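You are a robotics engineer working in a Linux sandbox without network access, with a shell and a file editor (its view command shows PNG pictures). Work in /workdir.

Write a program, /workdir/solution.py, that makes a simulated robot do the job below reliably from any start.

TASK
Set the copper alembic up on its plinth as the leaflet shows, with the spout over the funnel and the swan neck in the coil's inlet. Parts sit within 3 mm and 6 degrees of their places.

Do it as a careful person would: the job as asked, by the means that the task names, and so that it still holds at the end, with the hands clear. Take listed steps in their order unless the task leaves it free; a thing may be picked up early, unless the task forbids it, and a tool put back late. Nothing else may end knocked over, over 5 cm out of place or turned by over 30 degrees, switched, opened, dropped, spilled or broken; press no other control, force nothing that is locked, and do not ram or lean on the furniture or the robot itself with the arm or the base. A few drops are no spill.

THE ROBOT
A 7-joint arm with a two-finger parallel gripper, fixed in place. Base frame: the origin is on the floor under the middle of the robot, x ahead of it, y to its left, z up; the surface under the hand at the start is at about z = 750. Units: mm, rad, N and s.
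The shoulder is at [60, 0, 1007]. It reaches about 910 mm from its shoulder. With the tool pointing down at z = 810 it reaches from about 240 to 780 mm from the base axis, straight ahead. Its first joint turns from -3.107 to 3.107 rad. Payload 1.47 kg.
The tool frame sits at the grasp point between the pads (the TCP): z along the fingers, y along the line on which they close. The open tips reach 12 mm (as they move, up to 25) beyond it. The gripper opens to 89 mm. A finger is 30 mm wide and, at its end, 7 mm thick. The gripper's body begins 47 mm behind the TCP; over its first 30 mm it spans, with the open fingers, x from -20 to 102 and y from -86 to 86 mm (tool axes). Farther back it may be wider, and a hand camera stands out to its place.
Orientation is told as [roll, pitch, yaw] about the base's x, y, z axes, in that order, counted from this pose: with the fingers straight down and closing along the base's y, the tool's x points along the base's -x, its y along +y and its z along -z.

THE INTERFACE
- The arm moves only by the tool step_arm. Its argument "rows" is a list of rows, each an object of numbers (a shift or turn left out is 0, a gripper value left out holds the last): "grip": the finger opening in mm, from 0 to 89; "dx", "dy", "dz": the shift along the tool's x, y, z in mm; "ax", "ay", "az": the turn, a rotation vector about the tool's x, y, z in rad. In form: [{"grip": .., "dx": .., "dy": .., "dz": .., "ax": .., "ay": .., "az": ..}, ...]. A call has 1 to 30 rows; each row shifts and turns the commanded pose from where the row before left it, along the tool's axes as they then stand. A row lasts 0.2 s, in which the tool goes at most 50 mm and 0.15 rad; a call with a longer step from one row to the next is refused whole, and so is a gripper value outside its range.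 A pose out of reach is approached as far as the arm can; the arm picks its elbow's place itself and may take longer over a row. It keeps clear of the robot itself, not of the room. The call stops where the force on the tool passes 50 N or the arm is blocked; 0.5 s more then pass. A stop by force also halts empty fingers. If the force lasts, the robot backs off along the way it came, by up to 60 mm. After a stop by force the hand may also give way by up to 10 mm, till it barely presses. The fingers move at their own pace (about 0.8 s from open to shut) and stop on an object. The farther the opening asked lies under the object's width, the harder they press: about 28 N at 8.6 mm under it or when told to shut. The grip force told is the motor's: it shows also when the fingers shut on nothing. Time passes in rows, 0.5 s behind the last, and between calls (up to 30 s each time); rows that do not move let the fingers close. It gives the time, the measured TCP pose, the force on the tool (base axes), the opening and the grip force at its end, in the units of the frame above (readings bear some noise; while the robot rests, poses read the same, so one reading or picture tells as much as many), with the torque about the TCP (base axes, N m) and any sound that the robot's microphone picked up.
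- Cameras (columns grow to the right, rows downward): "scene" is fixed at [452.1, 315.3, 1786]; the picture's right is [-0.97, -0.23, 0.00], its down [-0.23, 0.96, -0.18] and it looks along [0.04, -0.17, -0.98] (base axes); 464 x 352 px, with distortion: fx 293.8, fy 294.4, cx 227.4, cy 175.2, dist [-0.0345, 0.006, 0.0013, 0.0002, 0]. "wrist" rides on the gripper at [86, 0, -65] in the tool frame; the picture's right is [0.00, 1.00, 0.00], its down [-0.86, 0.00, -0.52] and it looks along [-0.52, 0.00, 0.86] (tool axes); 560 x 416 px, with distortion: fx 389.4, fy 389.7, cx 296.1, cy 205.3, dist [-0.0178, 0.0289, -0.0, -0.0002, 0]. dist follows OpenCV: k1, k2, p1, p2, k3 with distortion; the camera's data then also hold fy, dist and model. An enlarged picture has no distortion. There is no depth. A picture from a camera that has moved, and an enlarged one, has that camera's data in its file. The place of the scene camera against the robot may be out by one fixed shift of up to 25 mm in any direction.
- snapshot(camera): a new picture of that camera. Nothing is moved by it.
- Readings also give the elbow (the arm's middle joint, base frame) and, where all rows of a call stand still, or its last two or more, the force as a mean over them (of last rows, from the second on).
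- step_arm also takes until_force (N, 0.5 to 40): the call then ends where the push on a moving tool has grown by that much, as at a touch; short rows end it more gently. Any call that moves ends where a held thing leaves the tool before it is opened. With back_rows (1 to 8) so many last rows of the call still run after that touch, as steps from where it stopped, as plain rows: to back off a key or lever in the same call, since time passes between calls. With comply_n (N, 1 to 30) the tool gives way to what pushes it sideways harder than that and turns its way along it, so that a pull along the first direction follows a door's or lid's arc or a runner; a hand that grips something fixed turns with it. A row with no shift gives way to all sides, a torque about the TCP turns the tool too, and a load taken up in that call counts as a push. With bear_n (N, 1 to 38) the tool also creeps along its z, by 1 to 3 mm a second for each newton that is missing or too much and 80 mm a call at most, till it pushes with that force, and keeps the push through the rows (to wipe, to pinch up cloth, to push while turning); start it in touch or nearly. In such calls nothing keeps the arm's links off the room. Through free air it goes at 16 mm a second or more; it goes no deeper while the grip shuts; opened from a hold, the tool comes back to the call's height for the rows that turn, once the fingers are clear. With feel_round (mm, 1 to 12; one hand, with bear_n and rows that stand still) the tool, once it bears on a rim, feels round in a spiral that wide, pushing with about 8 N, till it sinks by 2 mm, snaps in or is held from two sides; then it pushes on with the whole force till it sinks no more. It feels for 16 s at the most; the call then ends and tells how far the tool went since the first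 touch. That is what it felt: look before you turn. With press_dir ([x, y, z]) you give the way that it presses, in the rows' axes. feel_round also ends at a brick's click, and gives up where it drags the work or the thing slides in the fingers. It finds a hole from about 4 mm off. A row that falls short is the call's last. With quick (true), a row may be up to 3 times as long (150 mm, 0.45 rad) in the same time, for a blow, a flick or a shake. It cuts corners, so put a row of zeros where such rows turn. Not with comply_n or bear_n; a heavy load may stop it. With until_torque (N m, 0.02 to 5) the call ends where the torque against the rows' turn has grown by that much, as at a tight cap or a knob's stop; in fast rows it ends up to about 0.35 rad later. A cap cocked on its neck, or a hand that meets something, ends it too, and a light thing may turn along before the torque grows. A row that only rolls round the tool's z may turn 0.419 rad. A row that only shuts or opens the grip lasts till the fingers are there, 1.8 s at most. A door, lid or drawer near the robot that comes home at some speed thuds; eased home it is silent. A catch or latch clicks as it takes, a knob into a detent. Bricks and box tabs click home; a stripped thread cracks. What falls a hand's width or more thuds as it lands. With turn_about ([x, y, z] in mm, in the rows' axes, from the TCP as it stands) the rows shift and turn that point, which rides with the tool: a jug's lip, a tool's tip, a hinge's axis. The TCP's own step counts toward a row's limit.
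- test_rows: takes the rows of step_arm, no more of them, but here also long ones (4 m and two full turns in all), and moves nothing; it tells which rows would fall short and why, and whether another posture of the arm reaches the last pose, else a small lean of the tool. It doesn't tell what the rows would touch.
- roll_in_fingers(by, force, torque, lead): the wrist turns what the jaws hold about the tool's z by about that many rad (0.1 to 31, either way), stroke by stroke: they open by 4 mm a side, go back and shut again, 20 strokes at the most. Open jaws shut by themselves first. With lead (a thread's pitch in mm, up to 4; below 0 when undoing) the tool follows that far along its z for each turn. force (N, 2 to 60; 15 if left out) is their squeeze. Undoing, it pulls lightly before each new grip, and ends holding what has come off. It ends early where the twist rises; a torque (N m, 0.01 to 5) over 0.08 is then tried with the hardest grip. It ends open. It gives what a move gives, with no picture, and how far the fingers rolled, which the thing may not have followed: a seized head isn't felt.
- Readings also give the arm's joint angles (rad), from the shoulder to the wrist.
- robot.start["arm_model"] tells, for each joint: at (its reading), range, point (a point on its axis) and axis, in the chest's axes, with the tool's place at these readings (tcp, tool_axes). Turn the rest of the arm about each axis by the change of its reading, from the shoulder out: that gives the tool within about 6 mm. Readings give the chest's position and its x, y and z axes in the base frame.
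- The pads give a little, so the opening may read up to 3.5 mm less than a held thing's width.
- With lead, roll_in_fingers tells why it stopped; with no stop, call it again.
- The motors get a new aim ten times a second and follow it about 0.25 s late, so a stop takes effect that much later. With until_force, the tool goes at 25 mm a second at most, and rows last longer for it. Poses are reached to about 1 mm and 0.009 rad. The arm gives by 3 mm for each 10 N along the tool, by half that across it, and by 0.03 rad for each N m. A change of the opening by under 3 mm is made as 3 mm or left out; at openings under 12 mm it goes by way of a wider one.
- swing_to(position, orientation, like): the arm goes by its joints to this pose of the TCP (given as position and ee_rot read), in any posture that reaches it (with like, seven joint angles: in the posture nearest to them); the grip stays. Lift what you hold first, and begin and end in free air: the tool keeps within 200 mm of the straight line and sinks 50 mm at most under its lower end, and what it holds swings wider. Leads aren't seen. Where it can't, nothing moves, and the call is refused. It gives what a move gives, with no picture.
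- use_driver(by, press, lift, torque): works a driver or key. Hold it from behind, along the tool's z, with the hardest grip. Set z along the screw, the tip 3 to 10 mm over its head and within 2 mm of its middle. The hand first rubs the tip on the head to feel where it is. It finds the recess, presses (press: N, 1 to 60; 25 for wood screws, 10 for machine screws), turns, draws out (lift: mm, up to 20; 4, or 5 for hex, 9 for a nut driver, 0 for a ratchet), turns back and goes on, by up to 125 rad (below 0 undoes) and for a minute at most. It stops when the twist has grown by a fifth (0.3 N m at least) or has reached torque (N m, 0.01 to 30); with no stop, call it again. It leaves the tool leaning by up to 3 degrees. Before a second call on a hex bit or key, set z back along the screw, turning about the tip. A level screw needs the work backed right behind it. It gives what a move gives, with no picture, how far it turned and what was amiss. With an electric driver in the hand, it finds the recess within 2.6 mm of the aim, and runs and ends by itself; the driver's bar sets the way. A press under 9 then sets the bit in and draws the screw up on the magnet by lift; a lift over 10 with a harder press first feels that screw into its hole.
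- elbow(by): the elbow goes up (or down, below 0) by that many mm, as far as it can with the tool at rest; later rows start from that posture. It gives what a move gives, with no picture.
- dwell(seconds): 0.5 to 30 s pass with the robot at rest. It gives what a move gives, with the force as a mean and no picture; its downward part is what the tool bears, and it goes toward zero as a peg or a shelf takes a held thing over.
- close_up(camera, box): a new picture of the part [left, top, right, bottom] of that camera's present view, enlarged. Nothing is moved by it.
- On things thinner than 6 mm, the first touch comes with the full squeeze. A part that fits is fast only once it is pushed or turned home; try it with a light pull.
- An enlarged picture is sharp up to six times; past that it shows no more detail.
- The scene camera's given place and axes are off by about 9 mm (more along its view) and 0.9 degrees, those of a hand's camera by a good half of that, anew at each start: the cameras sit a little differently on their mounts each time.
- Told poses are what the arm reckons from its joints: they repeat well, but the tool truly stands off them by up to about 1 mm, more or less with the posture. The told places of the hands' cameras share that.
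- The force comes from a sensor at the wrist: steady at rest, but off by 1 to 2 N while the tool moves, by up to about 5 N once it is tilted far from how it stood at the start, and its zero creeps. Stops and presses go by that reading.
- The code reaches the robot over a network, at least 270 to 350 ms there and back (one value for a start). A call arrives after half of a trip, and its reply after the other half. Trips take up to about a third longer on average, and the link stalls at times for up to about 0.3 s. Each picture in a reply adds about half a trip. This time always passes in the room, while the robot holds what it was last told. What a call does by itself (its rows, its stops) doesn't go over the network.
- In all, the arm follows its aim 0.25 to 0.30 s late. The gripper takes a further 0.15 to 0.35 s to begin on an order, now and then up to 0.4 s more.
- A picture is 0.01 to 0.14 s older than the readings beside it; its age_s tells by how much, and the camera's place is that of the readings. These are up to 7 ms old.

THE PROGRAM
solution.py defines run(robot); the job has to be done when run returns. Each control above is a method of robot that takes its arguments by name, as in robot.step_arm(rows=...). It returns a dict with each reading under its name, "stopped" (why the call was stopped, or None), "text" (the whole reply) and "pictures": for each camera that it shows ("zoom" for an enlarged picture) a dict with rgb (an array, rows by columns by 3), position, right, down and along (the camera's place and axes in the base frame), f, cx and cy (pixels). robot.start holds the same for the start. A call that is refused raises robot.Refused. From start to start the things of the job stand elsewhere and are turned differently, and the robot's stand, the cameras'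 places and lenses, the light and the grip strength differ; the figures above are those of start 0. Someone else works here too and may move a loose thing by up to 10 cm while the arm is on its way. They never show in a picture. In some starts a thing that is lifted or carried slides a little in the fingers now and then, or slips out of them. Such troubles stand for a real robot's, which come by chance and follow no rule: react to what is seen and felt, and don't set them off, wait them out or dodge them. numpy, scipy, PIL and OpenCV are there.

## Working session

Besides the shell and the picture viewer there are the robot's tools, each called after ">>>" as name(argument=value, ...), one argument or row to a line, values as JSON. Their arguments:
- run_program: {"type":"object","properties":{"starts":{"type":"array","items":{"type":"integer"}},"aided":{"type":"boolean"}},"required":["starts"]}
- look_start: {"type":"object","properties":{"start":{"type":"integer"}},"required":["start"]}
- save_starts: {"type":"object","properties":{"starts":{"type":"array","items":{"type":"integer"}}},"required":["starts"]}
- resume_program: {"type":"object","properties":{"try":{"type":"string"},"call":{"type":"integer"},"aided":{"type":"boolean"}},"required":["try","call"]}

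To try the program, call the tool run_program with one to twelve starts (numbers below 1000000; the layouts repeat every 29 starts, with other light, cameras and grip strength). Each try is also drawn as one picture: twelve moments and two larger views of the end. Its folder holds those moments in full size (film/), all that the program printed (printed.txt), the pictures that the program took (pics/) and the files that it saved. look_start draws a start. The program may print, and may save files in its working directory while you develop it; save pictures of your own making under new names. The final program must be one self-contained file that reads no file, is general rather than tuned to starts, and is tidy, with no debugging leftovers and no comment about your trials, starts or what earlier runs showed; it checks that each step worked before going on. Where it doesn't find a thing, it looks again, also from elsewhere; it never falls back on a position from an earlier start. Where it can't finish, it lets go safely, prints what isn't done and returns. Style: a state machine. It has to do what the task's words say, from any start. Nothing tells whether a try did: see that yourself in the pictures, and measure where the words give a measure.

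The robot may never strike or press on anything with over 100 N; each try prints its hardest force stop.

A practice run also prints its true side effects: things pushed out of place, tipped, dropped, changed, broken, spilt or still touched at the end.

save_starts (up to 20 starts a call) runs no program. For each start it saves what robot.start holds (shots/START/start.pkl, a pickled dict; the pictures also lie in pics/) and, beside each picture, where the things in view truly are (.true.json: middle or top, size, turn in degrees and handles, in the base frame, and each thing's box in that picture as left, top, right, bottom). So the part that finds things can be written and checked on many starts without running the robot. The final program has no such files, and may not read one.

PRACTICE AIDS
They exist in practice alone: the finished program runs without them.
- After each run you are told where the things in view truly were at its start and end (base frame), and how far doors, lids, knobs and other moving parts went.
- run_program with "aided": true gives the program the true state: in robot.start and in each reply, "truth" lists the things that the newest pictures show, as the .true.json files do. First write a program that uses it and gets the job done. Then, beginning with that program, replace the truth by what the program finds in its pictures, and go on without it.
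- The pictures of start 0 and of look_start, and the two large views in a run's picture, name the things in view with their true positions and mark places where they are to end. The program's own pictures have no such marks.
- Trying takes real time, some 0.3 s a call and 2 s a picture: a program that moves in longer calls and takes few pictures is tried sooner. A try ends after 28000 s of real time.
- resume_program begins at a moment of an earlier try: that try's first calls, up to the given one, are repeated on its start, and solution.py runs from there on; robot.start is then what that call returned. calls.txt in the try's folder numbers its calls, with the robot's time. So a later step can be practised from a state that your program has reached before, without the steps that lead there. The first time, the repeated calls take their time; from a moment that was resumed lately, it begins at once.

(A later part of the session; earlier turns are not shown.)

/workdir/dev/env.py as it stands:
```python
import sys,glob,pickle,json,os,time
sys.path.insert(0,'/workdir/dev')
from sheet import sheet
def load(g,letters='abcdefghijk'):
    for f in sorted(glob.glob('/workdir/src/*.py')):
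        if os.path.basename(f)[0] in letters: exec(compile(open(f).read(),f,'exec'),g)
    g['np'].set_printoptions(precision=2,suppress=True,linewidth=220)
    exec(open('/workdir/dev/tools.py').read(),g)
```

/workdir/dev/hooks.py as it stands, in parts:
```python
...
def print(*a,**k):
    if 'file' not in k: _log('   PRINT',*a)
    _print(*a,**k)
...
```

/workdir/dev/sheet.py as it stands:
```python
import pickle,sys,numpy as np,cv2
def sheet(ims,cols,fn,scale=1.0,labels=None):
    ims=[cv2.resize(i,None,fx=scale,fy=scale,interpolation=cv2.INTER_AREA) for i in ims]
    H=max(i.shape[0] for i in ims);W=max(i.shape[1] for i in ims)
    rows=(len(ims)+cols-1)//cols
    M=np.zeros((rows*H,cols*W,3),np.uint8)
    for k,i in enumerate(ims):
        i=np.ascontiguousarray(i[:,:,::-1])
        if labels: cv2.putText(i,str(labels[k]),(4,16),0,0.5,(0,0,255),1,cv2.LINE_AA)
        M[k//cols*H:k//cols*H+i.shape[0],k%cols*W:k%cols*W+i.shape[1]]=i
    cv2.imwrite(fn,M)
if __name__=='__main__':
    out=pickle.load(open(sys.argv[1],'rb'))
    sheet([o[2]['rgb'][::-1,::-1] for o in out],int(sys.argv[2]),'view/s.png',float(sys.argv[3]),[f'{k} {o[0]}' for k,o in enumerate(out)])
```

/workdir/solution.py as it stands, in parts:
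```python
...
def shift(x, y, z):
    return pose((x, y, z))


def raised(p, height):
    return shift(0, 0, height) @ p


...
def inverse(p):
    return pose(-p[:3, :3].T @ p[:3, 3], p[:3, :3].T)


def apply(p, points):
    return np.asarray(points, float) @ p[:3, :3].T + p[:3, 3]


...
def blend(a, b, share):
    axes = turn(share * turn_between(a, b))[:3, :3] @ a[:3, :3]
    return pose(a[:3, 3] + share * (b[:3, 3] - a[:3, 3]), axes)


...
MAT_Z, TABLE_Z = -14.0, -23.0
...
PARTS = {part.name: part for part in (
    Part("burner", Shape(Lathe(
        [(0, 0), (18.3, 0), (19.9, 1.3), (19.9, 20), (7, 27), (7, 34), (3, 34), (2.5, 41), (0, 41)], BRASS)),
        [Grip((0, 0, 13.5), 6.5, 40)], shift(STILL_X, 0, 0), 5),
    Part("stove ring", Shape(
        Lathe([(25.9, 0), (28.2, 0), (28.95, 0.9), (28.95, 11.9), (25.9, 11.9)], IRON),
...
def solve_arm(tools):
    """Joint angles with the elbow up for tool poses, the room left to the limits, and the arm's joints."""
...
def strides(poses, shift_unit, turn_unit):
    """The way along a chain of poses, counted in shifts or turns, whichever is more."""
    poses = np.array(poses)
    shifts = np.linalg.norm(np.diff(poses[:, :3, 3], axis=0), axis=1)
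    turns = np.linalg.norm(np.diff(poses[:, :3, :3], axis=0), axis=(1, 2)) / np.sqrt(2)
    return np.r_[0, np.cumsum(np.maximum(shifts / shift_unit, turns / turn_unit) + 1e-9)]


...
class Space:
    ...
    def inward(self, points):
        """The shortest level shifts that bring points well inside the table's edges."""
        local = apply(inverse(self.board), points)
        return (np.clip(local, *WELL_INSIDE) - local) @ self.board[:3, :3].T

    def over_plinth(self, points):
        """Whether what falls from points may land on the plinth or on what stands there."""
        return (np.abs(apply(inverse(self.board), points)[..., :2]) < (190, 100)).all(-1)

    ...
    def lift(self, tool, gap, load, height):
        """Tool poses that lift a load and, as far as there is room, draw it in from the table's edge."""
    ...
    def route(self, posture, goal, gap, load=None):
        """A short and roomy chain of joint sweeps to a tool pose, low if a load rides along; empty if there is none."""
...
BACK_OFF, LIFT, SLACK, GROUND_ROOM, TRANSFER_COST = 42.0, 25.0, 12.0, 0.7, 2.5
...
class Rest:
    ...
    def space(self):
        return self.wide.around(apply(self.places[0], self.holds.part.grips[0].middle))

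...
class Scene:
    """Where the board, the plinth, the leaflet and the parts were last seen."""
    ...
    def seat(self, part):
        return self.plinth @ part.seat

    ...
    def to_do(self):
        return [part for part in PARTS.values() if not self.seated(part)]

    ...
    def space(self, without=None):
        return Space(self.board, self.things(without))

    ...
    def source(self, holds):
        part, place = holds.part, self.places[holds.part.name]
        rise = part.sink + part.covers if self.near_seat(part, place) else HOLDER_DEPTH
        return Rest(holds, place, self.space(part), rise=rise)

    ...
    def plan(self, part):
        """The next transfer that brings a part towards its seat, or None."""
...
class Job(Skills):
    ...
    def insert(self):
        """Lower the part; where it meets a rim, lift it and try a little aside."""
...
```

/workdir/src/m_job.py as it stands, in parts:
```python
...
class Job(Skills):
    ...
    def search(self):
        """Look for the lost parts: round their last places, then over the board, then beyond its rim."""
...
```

```bash
cd /workdir && cat > dev/t_slips.py <<'EOF'
import glob,re
rows=[]
for d in sorted(glob.glob('runs/0[23]*_start*')):
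    n=int(d[5:8])
    if n<24: continue
    try: L=open(d+'/log.txt').read().split('\n')
    except: continue
    part='';tg=0;state='';src=None
    for i,l in enumerate(L):
        m=re.match(r'\s*([\d.]+) #(\d+) ([A-Z_]+) ?(.*)',l)
        if m: state,part=m[3],m[4]
        m=re.match(r'\s*([\d.]+) #\d+\s+grip 0 gap',l)
        if m: tg=float(m[1])
        m=re.search(r'src\[(.*?)\].*dst\[(.*?)\]',l)
        if m: src,dst=m[1],m[2]
        if '!! Setback' in l and ('left the' in l or 'made out' in l):
            t=float(l.split()[0])
            pos=[x for x in L[max(0,i-14):i] if x.startswith('position')]
            print(d[5:],state,part,f"dt {t-tg:.1f}",pos[-1][10:] if pos else '-', '| src',' '.join(f"{float(x):.0f}" for x in src.split()),'dst',' '.join(f"{float(x):.0f}" for x in dst.split()), l.split('Setback')[1][20:42])
EOF
python dev/t_slips.py
```

```text
024_start206 CARRY burner dt 7.5 [794.1, 80.8, 819.9] | src 856 121 749 dst 603 90 773 topped in row 10: the 
024_start206 CARRY burner dt 7.3 [693.1, 114.5, 860.8] | src 808 118 749 dst 603 90 773 topped in row 15: the 
024_start207 CARRY boiler dt 4.6 [710.1, 213.5, 945.9] | src 695 348 760 dst 703 90 821 topped in row 6: the h
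024_start207 GRASP coil dt 2.2 [592.3, -185.5, 884.3] | src 591 -177 760 dst 703 -50 862 topped in row 5: the h
026_start206 CARRY thermometer dt 6.8 [524.5, -268.0, 847.2] | src 436 -196 764 dst 559 -300 762 topped in row 17: the 
026_start232 GRASP helmet dt 2.5 [744.9, 318.4, 834.9] | src 749 319 760 dst 653 190 921 topped in row 5: the h
027_start1024 GRASP funnel dt 3.2 [458.4, -173.4, 835.4] | src 378 -92 750 dst 603 -108 813 topped in row 10: the 
027_start1024 CARRY swan neck dt 6.6 [605.3, 4.7, 1054.1] | src 678 -179 759 dst 603 90 925 topped in row 13: the 
027_start1027 GRASP burner dt 2.0 [447.5, 49.9, 831.4] | src 431 50 758 dst 604 90 772 topped in row 5: the h
027_start1027 CARRY boiler dt 5.0 [589.3, 163.8, 920.5] | src 563 245 758 dst 603 91 819 topped in row 8: the h
027_start1027 CARRY sieve dt 6.7 [737.6, 184.4, 943.1] | src 760 180 749 dst 602 90 888 topped in row 7: the h
027_start1029 CARRY thermometer dt 4.7 [501.3, -306.8, 834.5] | src 552 -308 765 dst 559 -250 763 topped in row 4: the h
027_start1033 CARRY coil dt 5.9 [629.8, -158.7, 983.9] | src 617 -279 761 dst 604 -51 864 topped in row 5: the h
028_start1018 CARRY pedestal dt 5.3 [627.4, -145.5, 930.3] | src 613 -329 759 dst 604 -49 773 topped in row 9: the h
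028_start1018 GRASP pedestal dt 1.8 [624.9, -88.4, 852.6] | src 628 -167 778 dst 604 -49 773 topped in row 5: the h
028_start1018 GRASP bucket dt 2.0 [520.7, -238.9, 859.3] | src 521 -236 759 dst 604 -50 854 topped in row 5: the h
028_start1022 INSERT swan neck dt 90.6 [697.9, 66.8, 1036.1] | src 705 135 925 dst 704 140 926 topped in row 4: the h
028_start1027 CARRY pedestal dt 4.8 [603.3, -50.8, 899.3] | src 578 -203 759 dst 603 -50 773 topped in row 6: the h
029_start1037 GRASP helmet dt 2.0 [547.0, 185.9, 830.6] | src 547 177 759 dst 654 -10 920 topped in row 5: the h
029_start1041 GRASP burner dt 1.7 [451.3, 21.2, 832.7] | src 426 20 759 dst 603 190 773 topped in row 5: the h
029_start1043 CARRY swan neck dt 5.9 [671.5, -24.3, 1034.4] | src 727 -180 760 dst 654 90 925 topped in row 8: the h
029_start1045 GRASP burner dt 1.8 [650.4, 126.6, 829.7] | src 650 127 759 dst 552 90 773 topped in row 5: the h
030_start1045 CARRY stove ring dt 5.3 [452.5, 242.8, 898.9] | src 399 283 759 dst 552 90 773 topped in row 7: the h
030_start1045 CARRY coil dt 6.8 [417.6, -85.9, 968.7] | src 333 -180 757 dst 553 -50 862 topped in row 11: the 
030_start1047 GRASP stove ring dt 2.3 [457.1, 337.2, 849.0] | src 423 371 757 dst 604 90 773 topped in row 7: the h
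030_start1047 GRASP stove ring dt 1.9 - | src 442 348 758 dst 604 90 773 not be made out in the
030_start1047 RECOVER stove ring dt 1.9 - | src 442 348 758 dst 604 90 773 not be made out in the
030_start1047 RECOVER stove ring dt 1.9 - | src 442 348 758 dst 604 90 773 not be made out in the
030_start1047 RECOVER stove ring dt 1.9 - | src 442 348 758 dst 604 90 773 not be made out in the
030_start1047 RECOVER stove ring dt 1.9 - | src 442 348 758 dst 604 90 773 not be made out in the
030_start1047 RECOVER stove ring dt 1.9 - | src 442 348 758 dst 604 90 773 not be made out in the
030_start1047 RECOVER stove ring dt 1.9 - | src 442 348 758 dst 604 90 773 not be made out in the
030_start1047 RECOVER stove ring dt 1.9 - | src 442 348 758 dst 604 90 773 not be made out in the
030_start1047 CARRY stove ring dt 15.4 [454.1, 335.1, 855.1] | src 442 348 758 dst 604 90 773 topped in row 1: the h
030_start1053 GRASP boiler dt 2.0 [652.2, 319.4, 870.5] | src 652 320 759 dst 603 90 820 topped in row 5: the h
032_start1047 GRASP burner dt 1.7 [855.7, 120.8, 821.0] | src 856 120 749 dst 604 90 772 topped in row 5: the h
032_start1047 GRASP column dt 2.6 [450.9, -2.3, 838.7] | src 378 37 755 dst 603 90 878 topped in row 9: the h
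032_start1061 GRASP burner dt 2.0 - | src 496 423 757 dst 603 140 773 be made out in the fin
032_start1061 GRASP boiler dt 1.9 [709.6, 346.5, 871.3] | src 711 352 759 dst 603 140 820 topped in row 5: the h
032_start1061 GRASP bucket dt 1.7 [438.8, -243.7, 857.8] | src 422 -244 759 dst 604 -0 854 topped in row 5: the h
032_start1062 CARRY funnel dt 6.4 [464.9, -26.0, 844.4] | src 386 207 753 dst 603 -108 813 topped in row 10: the 
032_start1063 CARRY thermometer dt 10.2 [511.3, -141.2, 902.2] | src 381 -226 751 dst 603 191 991 topped in row 10: the 
032_start1066 CARRY helmet dt 6.2 [615.9, 87.5, 1023.2] | src 546 177 759 dst 654 -10 919 topped in row 10: the 
032_start1069 GRASP burner dt 1.8 [455.9, -63.0, 814.9] | src 416 -65 750 dst 655 39 774 topped in row 5: the h
032_start1069 CARRY boiler dt 4.7 [705.0, 139.4, 949.3] | src 732 243 760 dst 655 40 821 topped in row 6: the h
032_start1069 CARRY boiler dt 5.2 [697.3, 107.4, 924.2] | src 721 175 759 dst 655 40 821 topped in row 7: the h
032_start1069 CARRY thermometer dt 10.0 [607.1, -32.6, 1044.4] | src 608 -352 763 dst 654 40 991 topped in row 20: the 
```

```bash
cd /workdir && cat src/k_scene.py; grep -n -B12 -A22 "cannot be made out" runs/032_start1061/log.txt | cut -c1-200 | head -70
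```

```text
# ------------------------------------------------------------------ the scene

HOLDER_DEPTH, PLAY, EASY_COST = 12.0, 0.3, 6.0
SEAT_LIMITS = np.array([3.0, 2.2, 0.08])
FORMER, STAGE, ANYHOW = range(3)


def rocked(shape, place):
    """The turn in which a shape comes to rest on level ground, rocking on while its middle sinks."""
    skin, turned = shape.fine_skin - shape.centroid, pose(axes=place[:3, :3])
    corners = skin[ConvexHull(skin).vertices]
    for step in (0.06, 0.02, 0.005):
        rocks = np.array([np.eye(4), *(turn(step * spun[:3, 0]) for spun in spins(24))])
        while k := np.argmax((corners @ (rocks @ turned)[:, 2, :3].T).min(0) + 0.6 * step * (np.arange(25) == 0)):
            turned = rocks[k] @ turned
    return turned


def tipped(shape):
    """Turns about the rim of a round shape's foot from which it safely falls back upright."""
    foot = shape.skin[shape.skin[:, 2] < 0.3, 0].max()
    angle = 0.55 * np.arctan2(foot, 1.1 * shape.centroid[2])
    return [turn(angle * spun[:3, 1], foot * spun[:3, 0]) for spun in spins(8)]


def nearest_alike(part, seat, place):
    """Of the poses in which a part looks as it does on its seat, the nearest to a given one."""
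    return max(part.alike(seat), key=lambda alike: (alike * place)[:3, :3].sum())


def misfit(part, place, seat):
    """How far a part stands from a seat: sideways, in height and in angle."""
    away = apply(place, part.shape.middle) - apply(seat, part.shape.middle)
    angle = (angle_between(place[:3, 2], seat[:3, 2]) if part.folds == ROUND
             else np.linalg.norm(turn_between(place, nearest_alike(part, seat, place))))
    return np.hypot(*away[:2]), abs(away[2]), angle


class Scene:
    """Where the board, the plinth, the leaflet and the parts were last seen."""

    def __init__(self, board, plinth):
        self.board, self.plinth, self.leaflet, self.places = board, plinth, None, {}
        self.seatings = Counter()

    def seat(self, part):
        return self.plinth @ part.seat

    def fits(self, part, lenience):
        return (part.name in self.places
                and (misfit(part, self.places[part.name], self.seat(part)) < lenience * SEAT_LIMITS).all())

    def seated(self, part):
        """Whether a part is on its seat, or so nearly that taking it up again would not help."""
        return (self.fits(part, 1.5 if self.seatings[part.name] > 1 else 1) or self.fits(part, 3)
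                and any(part.name in other.bearers and self.fits(other, 2) for other in PARTS.values()))

    def near_seat(self, part, place):
        return np.less(misfit(part, place, self.seat(part))[:2], (12, part.sink + 12)).all()

    def to_do(self):
        return [part for part in PARTS.values() if not self.seated(part)]

    def things(self, without=None):
        """(shape, pose) pairs: the leaflet, the plinth, the holders, and then the parts."""
        leaflet = (UNSEEN, self.board) if self.leaflet is None else (LEAFLET, self.leaflet)
        return [leaflet, (PLINTH, self.plinth), (HOLDERS, self.board),
                *((PARTS[name].shape, place) for name, place in self.places.items() if PARTS[name] is not without)]

    def space(self, without=None):
        return Space(self.board, self.things(without))

    def register(self, views, without):
        """Move the plinth and all that is on it to where the pictures show it and the seated parts."""
        things = [(PLINTH, self.plinth), *((part.shape, self.places[part.name]) for part in PARTS.values()
                                           if part is not without and self.seated(part))]
        motion = fit_group(views, things, self.seat(without)[:3, 3], self.things(without)[3:])[0]
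        self.places.update({name: motion @ place for name, place in self.places.items()
                            if self.near_seat(PARTS[name], place)})
        self.plinth = motion @ self.plinth

    def borne(self, part):
        """The motion that takes a part's seat to where its bearers stand, less what their play can make up."""
        wanted, found = [], []
        for bearer in map(PARTS.get, part.bearers):
            mouth = bearer.shape.skin[:, 2].max() * Z
            wanted.append(apply(self.seat(bearer), mouth))
            away = (apply(self.places[bearer.name], mouth) - wanted[-1]) * (1, 1, 0)
            found.append(wanted[-1] + unit(away) * max(0, np.linalg.norm(away) - PLAY))
        motion = pose(found[0] - wanted[0]) if found else np.eye(4)
        if len(found) > 1:
            motion = motion @ turn(aligning(*((b - a) * (1, 1, 0) for a, b in (wanted, found))), wanted[0])
            motion = pose((found[1] - apply(motion, wanted[1])) * (0.25, 0.25, 0)) @ motion
        return motion

    def when_due(self, part):
        """The scene as it will be when it is a part's turn."""
        later = copy.deepcopy(self)
        for earlier in itertools.takewhile(lambda other: other is not part, self.to_do()):
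            later.places[earlier.name] = self.seat(earlier)
        return later

    def source(self, holds):
        part, place = holds.part, self.places[holds.part.name]
        rise = part.sink + part.covers if self.near_seat(part, place) else HOLDER_DEPTH
        return Rest(holds, place, self.space(part), rise=rise)

    def destination(self, holds):
        part = holds.part
        return Rest(holds, self.seat(part), self.space(part), part.sink, part.sink + part.covers)

    def free_spots(self, part, space, count):
        """Roomy spots on the mat, within easy reach and not far from a part."""
        spots = ground_grid(self.board, (-300, -150), (300, 70), 15, MAT_Z).reshape(-1, 3)
        room = cKDTree(space.cloud[len(space.rim):, :2]).query(spots[:, :2])[0] - min(part.shape.radius, 50)
        far = (0.12 * np.abs(np.hypot(*spots[:, :2].T) - 480)
               + 0.04 * np.linalg.norm(spots - self.places[part.name][:3, 3], axis=1))
        merit = np.where(room > 12, np.minimum(room, 70) - far, -np.inf)
        for _ in range(count):
            if merit.max() > -np.inf:
                best = spots[merit.argmax()]
                merit[np.linalg.norm(spots - best, axis=1) < 120] = -np.inf
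                yield best

    def stages(self, holds, space, anyhow=False):
        """Rests at which a part can be put down to be taken in another way; anyhow: on the mat, even if it topples."""
        def laid(spot, turned, final=None):
            return Rest(holds, settled(self.board, part.shape, pose(spot - apply(turned, part.shape.middle)) @ turned),
                        space, final=final)

        part, rests = holds.part, []
        now = pose(axes=self.places[part.name][:3, :3])
        sides = [(lying, steady) for lying, apt in ((now, now[2, 2] > -0.8), (turn(-1.65 * Y), now[2, 2] < -0.3))
                 if apt and (steady := rocked(part.shape, lying))[2, 2] < 0.8]
        for spot in self.free_spots(part, space, 2):
            upright = [laid(spot, spun) for spun in spins(1 if part.folds > 1 else 8) if part.stands or anyhow]
            rests += upright
            rests += [laid(spot, spun @ lying, laid(spot, spun @ steady))
                      for lying, steady in sides for spun in spins(8)]
            rests += [Rest(holds, settled(self.board, part.shape, rest.places[0] @ tip), space, final=rest)
                      for rest in upright if sides and part.folds > 1 for tip in tipped(part.shape)]
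        if not anyhow:
            rests += [Rest(holds, self.board @ seat, space, HOLDER_DEPTH, HOLDER_DEPTH) for seat in part.holder]
        return [rest for rest in rests if space.load_room(part.shape, raised(rest.places[0], rest.rise + 6)) > 4]

    def plan(self, part):
        """The next transfer that brings a part towards its seat, or None."""
        for spare in (False, True):
            holds = all_holds(part.name, spare)
            ends = [self.source(holds), self.destination(holds)]
            transfer = first_transfer(ends)
            if transfer is None or transfer.cost > EASY_COST:
                transfer = first_transfer(ends + self.stages(holds, self.space(part)))
            if transfer:
                return transfer

    def blocker(self, part):
        """A loose part without which a part could be taken, or None."""
        for other in self.to_do():
            if other is not part and other.name in self.places:
                cleared = copy.deepcopy(self)
                apart = np.linalg.norm((cleared.places.pop(other.name) - self.places[part.name])[:3, 3])
                if apart < 170 and cleared.plan(part):
                    return other

    def plan_ahead(self, part):
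        """A transfer that puts a part aside now, to where it can be reached when it is due, or None."""
        holds, later = all_holds(part.name, False), self.when_due(part)
        space = Space(self.board, self.things(part) + later.things(part))
        return first_transfer([self.source(holds), later.destination(holds), *self.stages(holds, space)], direct=False)

    def landing(self, part, transfer, hold, resort):
        """A transfer for a part that is in the hand, or None.

        From a given resort on, it tries the former target, then the stages, and at last the bare mat.
        """
        holds, space = Holds(part, [(hold, transfer.width, 0.0, (0,))], least_room=1.0), self.space(part)
        former = Rest(holds, transfer.target, space, transfer.goal.sink, transfer.goal.rise)
        goal = (resort <= FORMER and cheapest([former]) or resort <= STAGE and cheapest(self.stages(holds, space))
                or cheapest(self.stages(holds, space, anyhow=True)))
        return goal and replace(transfer, hold=hold, target=goal.spun(0), goal=goal)
10-  86.8 #36    plan cost 4.7 w40 lean 15>30 src[496.23 422.89 757.28] tilt 25 dst[603.49 139.82 773.07] tcp[ 0.93  0.53 37.35]
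11-  86.8 #36    seen 
12-  86.8 #36 GRASP burner
13-  91.6 #39    fit3 grasp           burner      v[17] sup 0.77 n  242 d[ 0.27  0.04 -0.01] r[ 0.02  0.01 -0.01]
14-  93.5 #40    feel touched=False left[ 0.12 -0.08  0.97] df[-0.1  0.   0.1] 
15-  96.0 #41    feel touched=False left[-0.19  0.49  0.31] df[-0.2 -0.1 -0.2] 
16-  97.9 #42    grip 0 gap 38.9 force 23.9 f[ 0.2  0.2 -0.6] dz 0.3 q[ 0.73  0.84 -0.01  1.29  0.22  1.19  1.72]
17-  99.9 #44    fit4 look_at_load    burner      v[18] sup 0.08 n  204 d[1.25 0.1  0.73] r[-0.23 -0.11  0.18]
18-  99.9 #44    fit5 look_at_load    burner      v[18] sup 0.22 n  242 d[ 0.6  -0.01  1.07] r[ 0.15 -0.91 -0.09]
19-  99.9 #44    fit6 look_at_load    burner      v[18] sup 0.17 n  158 d[ 0.08 -0.23 -0.35] r[-0.11  0.41  0.03]
20-  99.9 #44    fit7 look_at_load    burner      v[18] sup 0.18 n  249 d[0.98 0.18 0.39] r[ 0.06 -0.78  0.03]
21-  99.9 #44    fit8 look_at_load    burner      v[18] sup 0.16 n  246 d[-0.17  0.18 -0.17] r[-0.38  0.16  0.21]
22:  99.9 #44    !! Setback('the burner cannot be made out in the fingers') 
23:  99.9 #44    PRINT grasp: the burner cannot be made out in the fingers
24-  99.9 #44 RECOVER burner
25- 102.5 #45    PRINT The burner is not where it was.
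26- 103.2 #46    feel touched=True left[-10.78   1.78 -39.55] df[-0.1  0.   0.1] stopped in row 1: the held thing left the tool; the commanded pose is now the measured one
27- 107.1 #47    feel touched=False left[0.82 0.68 0.2 ] df[ 0.1  0.  -0.2] 
28- 107.1 #47 SEARCH burner
29- 112.8 #49    grip 89.0 gap 88.8 force 0.0 f[-0.6 -0.4  1.7] dz -0.1 q[ 0.69 -0.42  0.02  2.6  -0.09  0.42  0.15]
30- 118.6 #56    found [19, 20, 21, 22] [('burner', 0.73, array([493.5 , 372.36, 773.29]), '')]
31- 118.6 #56 INSPECT burner
32- 127.6 #60    fit9 <genexpr>       burner      v[23, 24] sup 0.80 n  510 d[-0.31 -0.18 -0.25] r[-0.08 -0.14 -0.  ]
33- 127.6 #60    found [23, 24] [('burner', 0.77, array([493.22, 372.17, 773.09]), '')]
34- 127.6 #60    fit10 <genexpr>       burner      v[23, 24] sup 0.80 n  510 d[-0.01 -0.   -0.05] r[ 0.1   0.09 -0.  ]
35- 127.6 #60    fit11 check_others    stove ring  v[23, 24] sup 0.66 n 2120 d[-0.11  0.13  0.01] r[ 0.07  0.07 -0.01]
36- 127.6 #60    fit12 check_others    column      v[23, 24] sup 0.83 n  983 d[-0.19  0.19 -0.19] r[ 0.72  0.4  -0.  ]
37- 127.6 #60    plan cost 4.3 w40 lean 0>0 src[493.24 372.11 758.45] tilt 0 dst[603.49 139.82 773.07] tcp[-0.   -0.   34.69]
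38- 127.6 #60    seen 
39- 127.6 #60 GRASP burner
40- 135.6 #63    fit13 grasp           burner      v[25] sup 0.77 n  264 d[-0.21  0.18  0.14] r[ 0.16  0.1  -0.  ]
41- 135.6 #63    fit14 check_others    stove ring  v[25] sup 0.63 n  360 d[-0.26 -0.2   0.06] r[-0.29 -0.21 -1.61]
42- 135.6 #63    fit15 check_others    column      v[25] sup 0.85 n  289 d[-0.04 -0.02 -0.13] r[-0.21 -0.63  0.  ]
43- 137.5 #64    feel touched=False left[ 0.27 -0.57 -0.77] df[ 0.2 -0.2  0.1] 
44- 139.9 #65    feel touched=False left[-0.46  0.29 -0.97] df[-0.1  0.3  0.1] 
45- 142.1 #66    grip 0 gap 40.0 force 23.8 f[ 0.  -0.4  0. ] dz 0.8 q[ 0.69  0.56  0.03  1.81 -0.02  0.78 -0.06]
```

```bash
cd /workdir && cat dev/t_plan.py | head -60; ls dev; nproc
```

```text
import sys; sys.path.insert(0,'/workdir/dev')
from env import *; load(globals(),'abcdefghijk')
L=pickle.load(open('dev/layouts.pkl','rb'))
def lean(t): return int(round(np.degrees(angle_between(t[:3,2],-Z))))
for k in [int(a) for a in sys.argv[1:]] or L:
    board,places=L[k];line=[];t0=time.time()
    S=Scene(board,board);S.places=dict(places);S.leaflet=board@shift(150,200,TABLE_Z)
    worry={}
    for part in S.to_do():
        t=S.when_due(part).plan(part)
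        c=np.inf if t is None else t.cost
        if c>EASY_COST: worry[part.name]=c
    line.append(f"[{time.time()-t0:.0f}s "+str({n[:4]:round(float(c),1) for n,c in worry.items()})+']')
    for it in range(25):
        if not S.to_do(): break
        t=None
        for n,c in list(worry.items()):
            if PARTS[n] is S.to_do()[0]: del worry[n];continue
            e=S.plan_ahead(PARTS[n])
            if e: del worry[n]
            if e and e.cost<c-.7: t=e;part=PARTS[n];line.append('EARLY');break
        if t is None: part=S.to_do()[0];t=S.plan(part)
        n=part.name
        if t is None: line.append(f"{n[:4]} NONE");S.places[n]=S.seat(part);continue
        S.places[n]=t.goal.final.places[0]@inverse(t.goal.places[0])@t.target
        if t.cost>4.4 or not S.seated(part) or n=='thermometer': line.append(f"{n[:4]} {t.cost:.1f} w{t.width:.0f} {lean(t.source@t.hold)}>{lean(t.target@t.hold)}"+('' if S.seated(part) else ' holder' if t.goal.sink else ' mat'))
    print(k,round(board[0,3]),f"{time.time()-t0:.0f}s",'|'.join(line),flush=True)
B0.pkl
B1.pkl
S0.pkl
ba.py
ba0.py
build.py
colours.pkl
dl.sh
drops.py
ed.py
env.py
hooks.py
inhand.py
inject.py
layouts.pkl
layouts.py
lib0.py
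models0.py
models1.py
mont.py
mounts.pkl
rect.py
ref.pkl
ref.py
sheet.py
show.py
stitch.py
sum.sh
t1.py
t2.py
t3.py
t4.py
t_dbg.py
t_fallen.py
t_find.py
t_group.py
t_own.py
t_own2.py
t_plan.py
t_resurvey.py
t_roll.py
t_sc.py
t_slips.py
t_spot.py
t_z.py
t_z2.py
tf.sh
tools.py
x1.py
x10.py
x11.py
x2.py
x20.py
x21.py
x22.py
x23.py
x3.py
x4.py
x5.py
x6.py
x7.py
x8.py
x9.py
zoom.py
2
```

```bash
cd /workdir && cp -r src /tmp/src_032 && cp solution.py /tmp/solution_032.py && cat > dev/t_route.py <<'EOF'
import sys; sys.path.insert(0,'/workdir/dev')
from env import *; load(globals(),'abcdefghijk')
import os
L=pickle.load(open('dev/layouts.pkl','rb'))
if not os.path.exists('dev/carries.pkl'):
    C=[]
    for k in L:
        board,places=L[k]
        S=Scene(board,board);S.places=dict(places);S.leaflet=board@shift(150,290,TABLE_Z)
        for it in range(25):
            if not S.to_do(): break
            part=S.to_do()[0];t=S.plan(part);n=part.name
            if t is None: S.places[n]=S.seat(part);continue
            g=inverse(t.hold);tool=t.source@t.hold
            top=S.space(part).lift(tool,t.width,(part.shape,g),t.lift)[-1]
            C.append((k,n,board,S.leaflet,dict(S.places),top,raised(t.target,t.goal.rise+LIFT)@t.hold,t.width,g))
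            S.places[n]=t.goal.final.places[0]@inverse(t.goal.places[0])@t.target
    pickle.dump(C,open('dev/carries.pkl','wb'))
C=pickle.load(open('dev/carries.pkl','rb'))
from collections import defaultdict
R=defaultdict(list)
for k,n,board,leaf,places,top,goal,w,g in C:
    if k%3 and len(sys.argv)<2: continue
    part=PARTS[n];S=Scene(board,board);S.places=places;S.leaflet=leaf;sp=S.space(part);t0=time.time()
    legs=sp.route(solve_arm(top)[0][0],goal,w,(part.shape,g));dt=time.time()-t0
    if not legs: print(k,n,'NONE');continue
    rows=[]
    for leg in legs:
        way=strides(leg,45,.135);count=int(way[-1])+3
        speeds=np.minimum(1,np.minimum(np.arange(count)+1,np.arange(count,0,-1))/3)
        for at in np.interp(np.cumsum(speeds)/speeds.sum()*way[-1],way,np.arange(len(leg))):
            j=min(int(at),len(leg)-2);rows.append(blend(leg[j],leg[j+1],at-j))
    P=np.array([apply(r@g,part.shape.middle) for r in rows]);h=P[:,2]-759;o=sp.over_plinth(P)
    R[n].append((len(rows),len(legs),(h>130).sum(),(h>200).sum(),(o&(h>100)).sum(),(np.linalg.norm(sp.inward(P),axis=1)>10).sum(),h.sum()/100,dt))
    if os.environ.get('V')==n: print(k,[np.round(apply(inverse(board),apply(l@g,part.shape.middle))).astype(int).tolist() for l in [legs[0][0]]+[l[-1] for l in legs]],len(rows))
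print('part           rows legs h>130 h>200 over edge sumh cpu')
for n in R: print(f"{n:12s}",np.round(np.mean(R[n],0),1))
print('all',np.round(np.sum([np.sum(R[n],0) for n in R],0)/len({c[0] for c in C if not c[0]%3 or len(sys.argv)>1}),1))
EOF
time V=thermometer python dev/t_route.py
```

```text
0 [[147, -120, 28], [186, -139, 31], [300, -45, 48]] 20
0 [[300, -45, 48], [110, -177, 63], [-56, -115, 277], [-90, 0, 277]] 25
3 [[330, -140, 29], [330, -140, 139], [300, -45, 93], [300, -45, 48]] 25
3 [[300, -45, 48], [75, -170, 64], [-72, -119, 278], [-90, 0, 277]] 25
6 [[80, -150, 28], [80, -150, 73], [129, -144, 35], [300, -45, 48]] 23
6 [[300, -45, 48], [236, -147, 48], [59, -169, 165], [-90, 0, 277]] 29
9 [[169, 29, 29], [169, 29, 74], [300, -45, 48]] 27
9 [[300, -45, 48], [75, -170, 63], [-72, -119, 277], [-90, 0, 277]] 25
12 [[195, -99, 29], [210, -150, 17]] 20
12 [[210, -150, 29], [300, -45, 48]] 22
12 [[300, -45, 48], [75, -170, 63], [-72, -119, 277], [-90, 0, 277]] 25
15 [[292, -150, 30], [246, -120, 45], [300, -45, 48]] 20
15 [[300, -45, 48], [109, -7, 272], [-90, 0, 277]] 20
18 [[330, -7, 29], [280, -80, 85], [300, -45, 48]] 19
18 [[300, -45, 48], [75, -170, 63], [-72, -119, 278], [-90, 0, 277]] 25
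21 [[330, -10, 29], [305, -38, 52], [300, -45, 48]] 31
21 [[300, -45, 48], [94, -178, 63], [-65, -117, 277], [-90, 0, 277]] 25
24 [[303, 111, 29], [312, 23, 48], [300, -45, 48]] 33
24 [[300, -45, 48], [109, -7, 272], [-90, 0, 277]] 20
27 [[23, -150, 28], [-210, -120, 17]] 20
27 [[-210, -120, 29], [-210, -120, 139], [3, -243, 121], [300, -45, 48]] 26
27 [[300, -45, 48], [238, -148, 48], [70, -162, 205], [-90, 0, 277]] 23
part           rows legs h>130 h>200 over edge sumh cpu
burner       [12.4  1.9  0.   0.   0.4  0.1  9.7  0.3]
stove ring   [12.9  2.2  0.   0.   4.2  0.  13.5  0.2]
boiler       [10.4  2.   2.6  0.   4.5  0.  12.2  0.1]
column       [15.7  2.  10.   0.   5.8  0.  21.9  0.5]
sieve        [17.7  2.2 13.2  9.4  7.9  0.  31.7  0.8]
helmet       [21.9  2.4 15.3  8.7  8.5  0.  36.4  1.3]
pedestal     [7.6 1.1 0.1 0.  0.4 0.  6.7 0.1]
phial        [19.7  2.6  8.1  4.6  6.5  0.6 27.2  1.7]
funnel       [19.   2.2  4.4  1.   5.2  2.2 21.1  0.8]
bucket       [17.3  2.1 12.4  0.   6.4  0.  24.   0.4]
coil         [17.9  2.  13.6  8.7  6.9  0.  32.1  0.9]
swan neck    [12.4  1.8 10.2  7.2 10.3  0.  23.4  0.8]
thermometer  [24.   2.4  7.1  5.   3.2  2.  28.   1.4]
all [239.9  29.9 107.1  51.6  74.8   7.2 325.2  11.2]
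real	5m55.622s
user	5m55.579s
sys	0m0.112s
```

```bash
cd /workdir && cat dev/inject.py && cat dev/drops.py && cat dev/sum.sh && grep -l INJECT runs/*/log.txt; ls runs | sed 's/_start.*//' | uniq -c | tail -22
```

```text
"""python dev/inject.py RUN PART seed count part,part... : hook file /tmp/inj.py that resumes just before PART; prints the call"""
import sys,re; A=sys.argv[1:]; sys.path.insert(0,'/workdir/dev')
from show import *
O=loadrun(A[0]);board,plinth,leaflet,places=O['scene'];names=list(PARTS);first=names.index(A[1])
call=[int(re.search(r'#(\d+)',l).group(1)) for l in open(f'/workdir/runs/{A[0]}/log.txt') if 'INSPECT '+A[1] in l][0]
for n in names[first:]: places[n]=next(F['guess'] for F in O['fits'] if F['name']==n)
mat=mat_tint([getview(O,k) for k in range(7,15)],board)
r=lambda a:f"np.array({np.asarray(a).tolist()})"
open('/tmp/inj.py','w').write(f"""
def _inject(self):
    _JOB[0]=self
    self.scene=Scene({r(board)},{r(plinth)});self.scene.leaflet={r(leaflet)};self.mat={r(mat)};self.arm.mount={r(O['mount'])}
    self.scene.places={{{','.join(repr(n)+':'+r(p) for n,p in places.items())}}}
    self.arm.opening=round(self.arm.gap)
    return self.choose
Job.find_plinth=_inject
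MAX_ATTEMPTS=60
_SEED={A[2]};_DROP_COUNT={A[3]};_DROP_PARTS={A[4].split(',')}
""")
print('call',call)
# ---- development only: open the fingers in mid-carry to practise the recovery
_RNG=[None]; _DROPPED=Counter(); _DROP_PARTS=None; _P_LIFT=0.35
_step3=Arm.step
def _step4(self,poses,**o):
    j=_JOB[0]
    f=_sys._getframe(1); chain=[]
    while f and len(chain)<6: chain.append(f.f_code.co_name); f=f.f_back
    if _RNG[0] is None: _RNG[0]=np.random.default_rng(int(abs(sum(self.robot.start['position']))*1000)+_SEED)
    rng=_RNG[0]
    if j and j.grasped is not None and not o and _DROPPED[j.part.name]<_DROP_COUNT and (_DROP_PARTS is None or j.part.name in _DROP_PARTS) and ('carry' in chain or 'grasp' in chain and rng.random()<_P_LIFT):
        _DROPPED[j.part.name]+=1
        k=int(rng.integers(max(1,len(poses)-3) if 'grasp' in chain else 1,len(poses)+1))
        rows=rows_along([self.aim,*poses])[:k+2]; rows+=[{'dx':0.}]*(k+2-len(rows))
        rows[k-1]=dict(rows[k-1],grip=float(min(89,self.gap+7)))
        for first in range(0,len(rows),30): self.reading=self.robot.step_arm(rows=rows[first:first+30])
        self.aim=tool_of(self.reading);self.laden=False
        _log(f"   DROP {j.part.name} in {'lift' if 'grasp' in chain else 'carry'} row {k}/{len(poses)} at board {apply(inverse(j.scene.board),(poses[min(k,len(poses)-1)]@j.grasped)[:3,3]).round()} gap {self.gap}")
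        self.reading=self.robot.step_arm(rows=[{'grip':0.}]); self.reading['stopped']='the held thing left the tool'
        return False
    return _step3(self,poses,**o)
Arm.step=_step4
_SEED=0;_DROP_COUNT=1
#!/bin/sh
# sh dev/sum.sh RUNNO
for d in /workdir/runs/$1_start*; do echo "== $(basename $d)"; grep "DROP\|MOVED\|SOUND\|PRINT\|SLID\|LOADERR\|FINAL\|STOP\|Error" $d/log.txt | grep -v "alembic is set" | cut -c1-${2:-190} | head -${3:-14}; done
      3 010
     12 011
      3 012
      3 013
      1 014
      3 015
      1 016
      1 017
      6 018
      6 019
      3 020
      1 021
      8 022
      8 023
     10 024
      6 026
     12 027
     12 028
     12 029
     12 030
      1 031
     12 032
```

```bash
cd /workdir && cat src/c_kit.py
```

```text
# ------------------------------------------------------------------- the kit
# A part's frame has its origin in the middle of its foot and z up its axis.
# The plinth's frame lies in its top: x runs from the still towards the phial,
# y away from the front. All sizes are those of the kit itself.

COPPER, BRASS, IRON, STEEL, AMBER, WALNUT, BEECH, PAPER, MAT, TABLE = range(10)
MAT_Z, TABLE_Z = -14.0, -23.0
STILL_X, COOLER_X, PHIAL_X = -90.0, 50.0, 108.0
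ROUND = 24


def hoop(inner, outer, low, high):
    return [(inner, low), (outer, low), (outer, high), (inner, high)]


def holder(x, y, bore, radius, height):
    return Lathe([(0, 0), (radius, 0), (radius, height), (bore, height), (bore, 1), (0, 1)],
                 BEECH, shift(x, y, MAT_Z))


WORM = np.array([*(21.56 * heading(k * np.pi / 8) + (6.15 + 0.471 * k) * Z for k in range(81)),
                 (18.8, 9, 42.9), (7.4, 8.7, 48.8), (0.8, 1, 48.2), (0, 0, 52)])
SPOKE = Tube(WORM[81:83], 1.5, COPPER).skin(1.0)
SPOUT = Shape(Tube([(27, 0, 21.8), (52, 0, 20), (56, 0, 18.5), (58, 0, 14), (58, 0, 5)], 2.75, BRASS))
DIAL = shift(0, 0, 31) @ turn(np.pi / 2 * X)
RINGS = Shape(*(Lathe(hoop(bore, bore + 2.8, 0, height), BRASS, shift(x, 0, 0)) for x, bore, height in (
    (STILL_X, 20.8, 4.9), (STILL_X, 29.7, 5.85), (COOLER_X, 20.8, 5.85), (PHIAL_X, 16.75, 5.8))), grain=2.0)
PLINTH = Shape(Box((-139.6, -49.6, MAT_Z + 1), (139.6, 49.6, -1), WALNUT), *RINGS.solids)
HOLDERS = Shape(holder(104.5, -160, 5.0, 11, 15.7), holder(300, -45, 2.95, 9, 15.7),
                holder(180, 75, 6.5, 12, 55.8), holder(320, 75, 5.5, 11.5, 11.6))
BOARD = Shape(Box((-370, -215, TABLE_Z), (370, 120, MAT_Z), BEECH), grain=40.0)
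MAT_SHEET = Shape(Box((-361.5, -206.5, MAT_Z - 0.1), (361.5, 111.5, MAT_Z), MAT), grain=40.0)
LEAFLET = Shape(Box((-210, -1, 0), (210, 1, 323), PAPER, turn(-0.61 * X)),
                Box((-211, 0, 0), (211, 191, 1), PAPER), grain=12.0)
BENCH = Shape(Box((-640, -600, TABLE_Z), (-435, -127, 132)), grain=10.0)

# The room that is kept clear till the loose parts and the leaflet have been found.
UNSEEN = Shape(Box((-450, -300, 0), (450, 300, 75)),
               Box((-150, 0, 0), (450, 1, 340), frame=shift(0, 125, TABLE_Z) @ turn(-0.6 * X)), grain=30.0)


@dataclass
class Grip:
    """Where the pads take a part: a line of contact and the width across it.

    The pads can close from as many sides as are given, counted from across. Spare grips serve when others fail.
    """
    middle: tuple
    half: float
    width: float
    line: tuple = (0, 0, 1)
    across: tuple = (0, 1, 0)
    sides: int = ROUND
    cost: float = 0.0
    spare: bool = False


@dataclass
class Part:
    """A part and its seat on the plinth.

    sink is how deep it fits into what bears it, and covers how much of the
    way down before that leads over another part. It looks the same at folds
    even turns about its axis. holder lists its seats in its holder on the
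    board; stands tells whether it stands safely without one. A faint part
    mirrors what is round it, so that its edges show less. play tells how far
    it turns in the fingers unawares, about the tool's axes.
    """
    name: str
    shape: Shape
    grips: list
    seat: np.ndarray
    sink: float
    bearers: tuple = ()
    covers: float = 0.0
    folds: int = ROUND
    flat: bool = False
    stands: bool = True
    faint: bool = False
    play: tuple = (0, 0, 0)
    holder: np.ndarray = ()

    def alike(self, place):
        """The poses in which the part looks just as it does in this one."""
        return place @ spins(self.folds)

    @property
    def colours(self):
        colours = {solid.colour for solid in self.shape.solids}
        return sorted(colours | {PAPER} if AMBER in colours else colours)


PARTS = {part.name: part for part in (
    Part("burner", Shape(Lathe(
        [(0, 0), (18.3, 0), (19.9, 1.3), (19.9, 20), (7, 27), (7, 34), (3, 34), (2.5, 41), (0, 41)], BRASS)),
        [Grip((0, 0, 13.5), 6.5, 40)], shift(STILL_X, 0, 0), 5),
    Part("stove ring", Shape(
        Lathe([(25.9, 0), (28.2, 0), (28.95, 0.9), (28.95, 11.9), (25.9, 11.9)], IRON),
        Lathe(hoop(25.9, 28.95, 40.25, 51.7), IRON),
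        *(Box((26.25, -4, 12), (28.75, 4, 40), IRON, turned) for turned in spins(6))),
        [Grip((0, 0, 46), 6, 58)], shift(STILL_X, 0, 0), 6, covers=35, folds=6),
    Part("boiler", Shape(Lathe(
        [(0, 0), (23.8, 0), (25.4, 1.3), (25.4, 4.9), (32.7, 4.9), (39.8, 12.7), (42.5, 24), (41.1, 36.4),
         (33.1, 46.8), (23.95, 53.1), (23.95, 65), (24.95, 66), (23.95, 67), (21.3, 67), (21.3, 52), (0, 52)],
        COPPER)),
        [Grip((0, 0, 61), 6, 49), Grip((0, 0, 2.6), 2.3, 51, spare=True)], shift(STILL_X, 0, 47), 5, ("stove ring",)),
    Part("column", Shape(Lathe(
        [(18.3, 0), (20.2, 0), (20.2, 7.7), (24.97, 7.7), (24.97, 10.5), (23.97, 11.6), (23.97, 46),
         (24.97, 46.9), (23.97, 47.9), (21.3, 47.9), (21.3, 10), (18.3, 10)], COPPER)),
        [Grip((0, 0, 37), 11, 49)], shift(STILL_X, 0, 106), 8, ("boiler",)),
    Part("sieve", Shape(Lathe(
        [(0, 0), (19.6, 0), (20.65, 1.2), (20.65, 2.95), (2.95, 2.95), (2.95, 42), (6, 42), (6, 53), (4, 55),
         (0, 55)], STEEL)),
        [Grip((0, 0, 47.5), 5.5, 12), Grip((0, 0, 27), 12, 5.9, spare=True)], shift(STILL_X, 0, 116), 38, ("column",),
        faint=True),
    Part("helmet", Shape(Lathe(
        [(17, 0), (19.8, 0), (20.7, 1), (20.7, 6.8), (23.9, 6.8), (27.9, 14.3), (28.95, 23.3), (25, 34.8),
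         (15.85, 44), (9.45, 51), (9, 60), (6.05, 60), (6.05, 42), (17, 25)], COPPER)),
        [Grip((0, 0, 56), 4, 18, cost=0.3), Grip((0, 0, 22), 6, 57)], shift(STILL_X, 0, 146), 8, ("column",),
        covers=17),
    Part("pedestal", Shape(Lathe(
        [(0, 0), (19, 0), (19.9, 1), (19.9, 7), (6.85, 13), (6.85, 72), (24.85, 78), (24.85, 85.7),
         (20.6, 85.7), (20.6, 81), (0, 81)], IRON)),
        [Grip((0, 0, 82), 4, 50), Grip((0, 0, 50), 15, 14, cost=0.3)], shift(COOLER_X, 0, 0), 6),
    Part("phial", Shape(Lathe(
        [(0, 0), (14.4, 0), (16, 1.3), (16, 32), (8.47, 37.8), (8.47, 51.5), (8, 52), (5.3, 52), (5.3, 35),
         (0, 35)], AMBER, stripes=[(16, 8.8), (16, 27.9)])),
        [Grip((0, 0, 24), 8, 32), Grip((0, 0, 45.5), 6, 17, cost=0.2)], shift(PHIAL_X, 0, 0), 6),
    Part("funnel", Shape(Lathe(
        [(0, 0), (3, 0), (4.48, 2.2), (4.48, 12), (8, 12), (8, 14), (7, 14), (16, 26), (16, 34), (14.4, 34),
         (14.4, 27), (4, 14.5), (0, 14.5)], STEEL)),
        [Grip((0, 0, 30), 4, 32), Grip((0, 0, 7), 5, 9, spare=True)], shift(PHIAL_X, 0, 40), 12, ("phial",),
        stands=False, faint=True, holder=[shift(104.5, -160, MAT_Z + 4)]),
    Part("bucket", Shape(
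        Lathe([(0, 0), (18.8, 0), (20.1, 1), (20.1, 5.1), (27.85, 5.1), (27.85, 60.2), (28.75, 61), (27.85, 62),
               (25.2, 62), (25.2, 8), (0, 8)], COPPER),
        *SPOUT.solids),
        [Grip((0, 0, 51), 11, 56, across=heading(np.pi / 12), sides=12), Grip((0, 0, 51), 11, 56, spare=True),
         Grip((0, 0, 17), 11, 56, spare=True)], shift(COOLER_X, 0, 81), 5, ("pedestal",), folds=1),
    Part("coil", Shape(
        Lathe([(18.3, 0), (23.1, 0), (24.3, 0.9), (24.3, 3), (18.3, 3)], COPPER),
        Lathe([(0, 51.4), (4.2, 51.4), (7.96, 58.5), (7.96, 73.5), (7.4, 74), (5.5, 74), (5.5, 62), (0, 62)],
              BRASS),
        Tube(WORM, 2.85, COPPER)),
        [Grip((0, 0, 67), 7, 16, across=heading(np.pi / 8), sides=8), Grip((0, 0, 67), 7, 16, spare=True),
         Grip((0, 0, 22), 20, 48.6, spare=True)], shift(COOLER_X, 0, 89), 54, ("bucket",), folds=1, faint=True),
    Part("swan neck", Shape(
        Lathe([(0, 46), (4, 46), (5.4, 48), (5.4, 56), (9, 56), (9, 79.8), (3.4, 79.8), (3.4, 65), (0, 65)], BRASS),
        Tube([(8, 0, 68), (50, 0, 79.7), (100, 0, 68), (132.3, 0, 49), (140, 0, 36.6), (140, 0, 0)], 3.8, COPPER)),
        [Grip((75, 0, 73.85), 14, 7.6, line=(50, 0, -11.7)),
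         Grip((31, 0, 74.4), 12, 7.6, line=(42, 0, 11.7), spare=True),
         Grip((116, 0, 58.6), 14, 7.6, line=(32.3, 0, -19), spare=True), Grip((140, 0, 17), 15, 7.6, spare=True)],
        shift(STILL_X, 0, 150), 13, ("helmet", "coil"),
        folds=1, flat=True, stands=False, play=(0.03, 0.05, 0.03), holder=shift(180, 75, MAT_Z) @ spins(18, -Z)[:6]),
    Part("thermometer", Shape(
        Lathe([(0, 0), (1.4, 0), (2.48, 1.9), (2.48, 13), (5, 13), (5, 19), (0, 19)], STEEL),
        Lathe([(0, -6), (13.96, -6), (13.96, 6), (13, 6), (13, 6.3), (0, 6.3)], STEEL, DIAL)),
        [Grip((0, 0, 31), 6, 28, line=Y, across=X, sides=2), Grip((0, 0, 33), 10, 12, sides=2),
         Grip((0, 0, 31), 6, 28, line=Y, across=X, spare=True), Grip((0, 0, 7.5), 5, 5, across=X, sides=2, spare=True)],
        shift(STILL_X, 0, 217), 13, ("swan neck",),
        folds=1, flat=True, stands=False, faint=True, play=(0.04, 0, 0.04),
        holder=shift(300, -45, MAT_Z + 3) @ spins(18)),
)}
```

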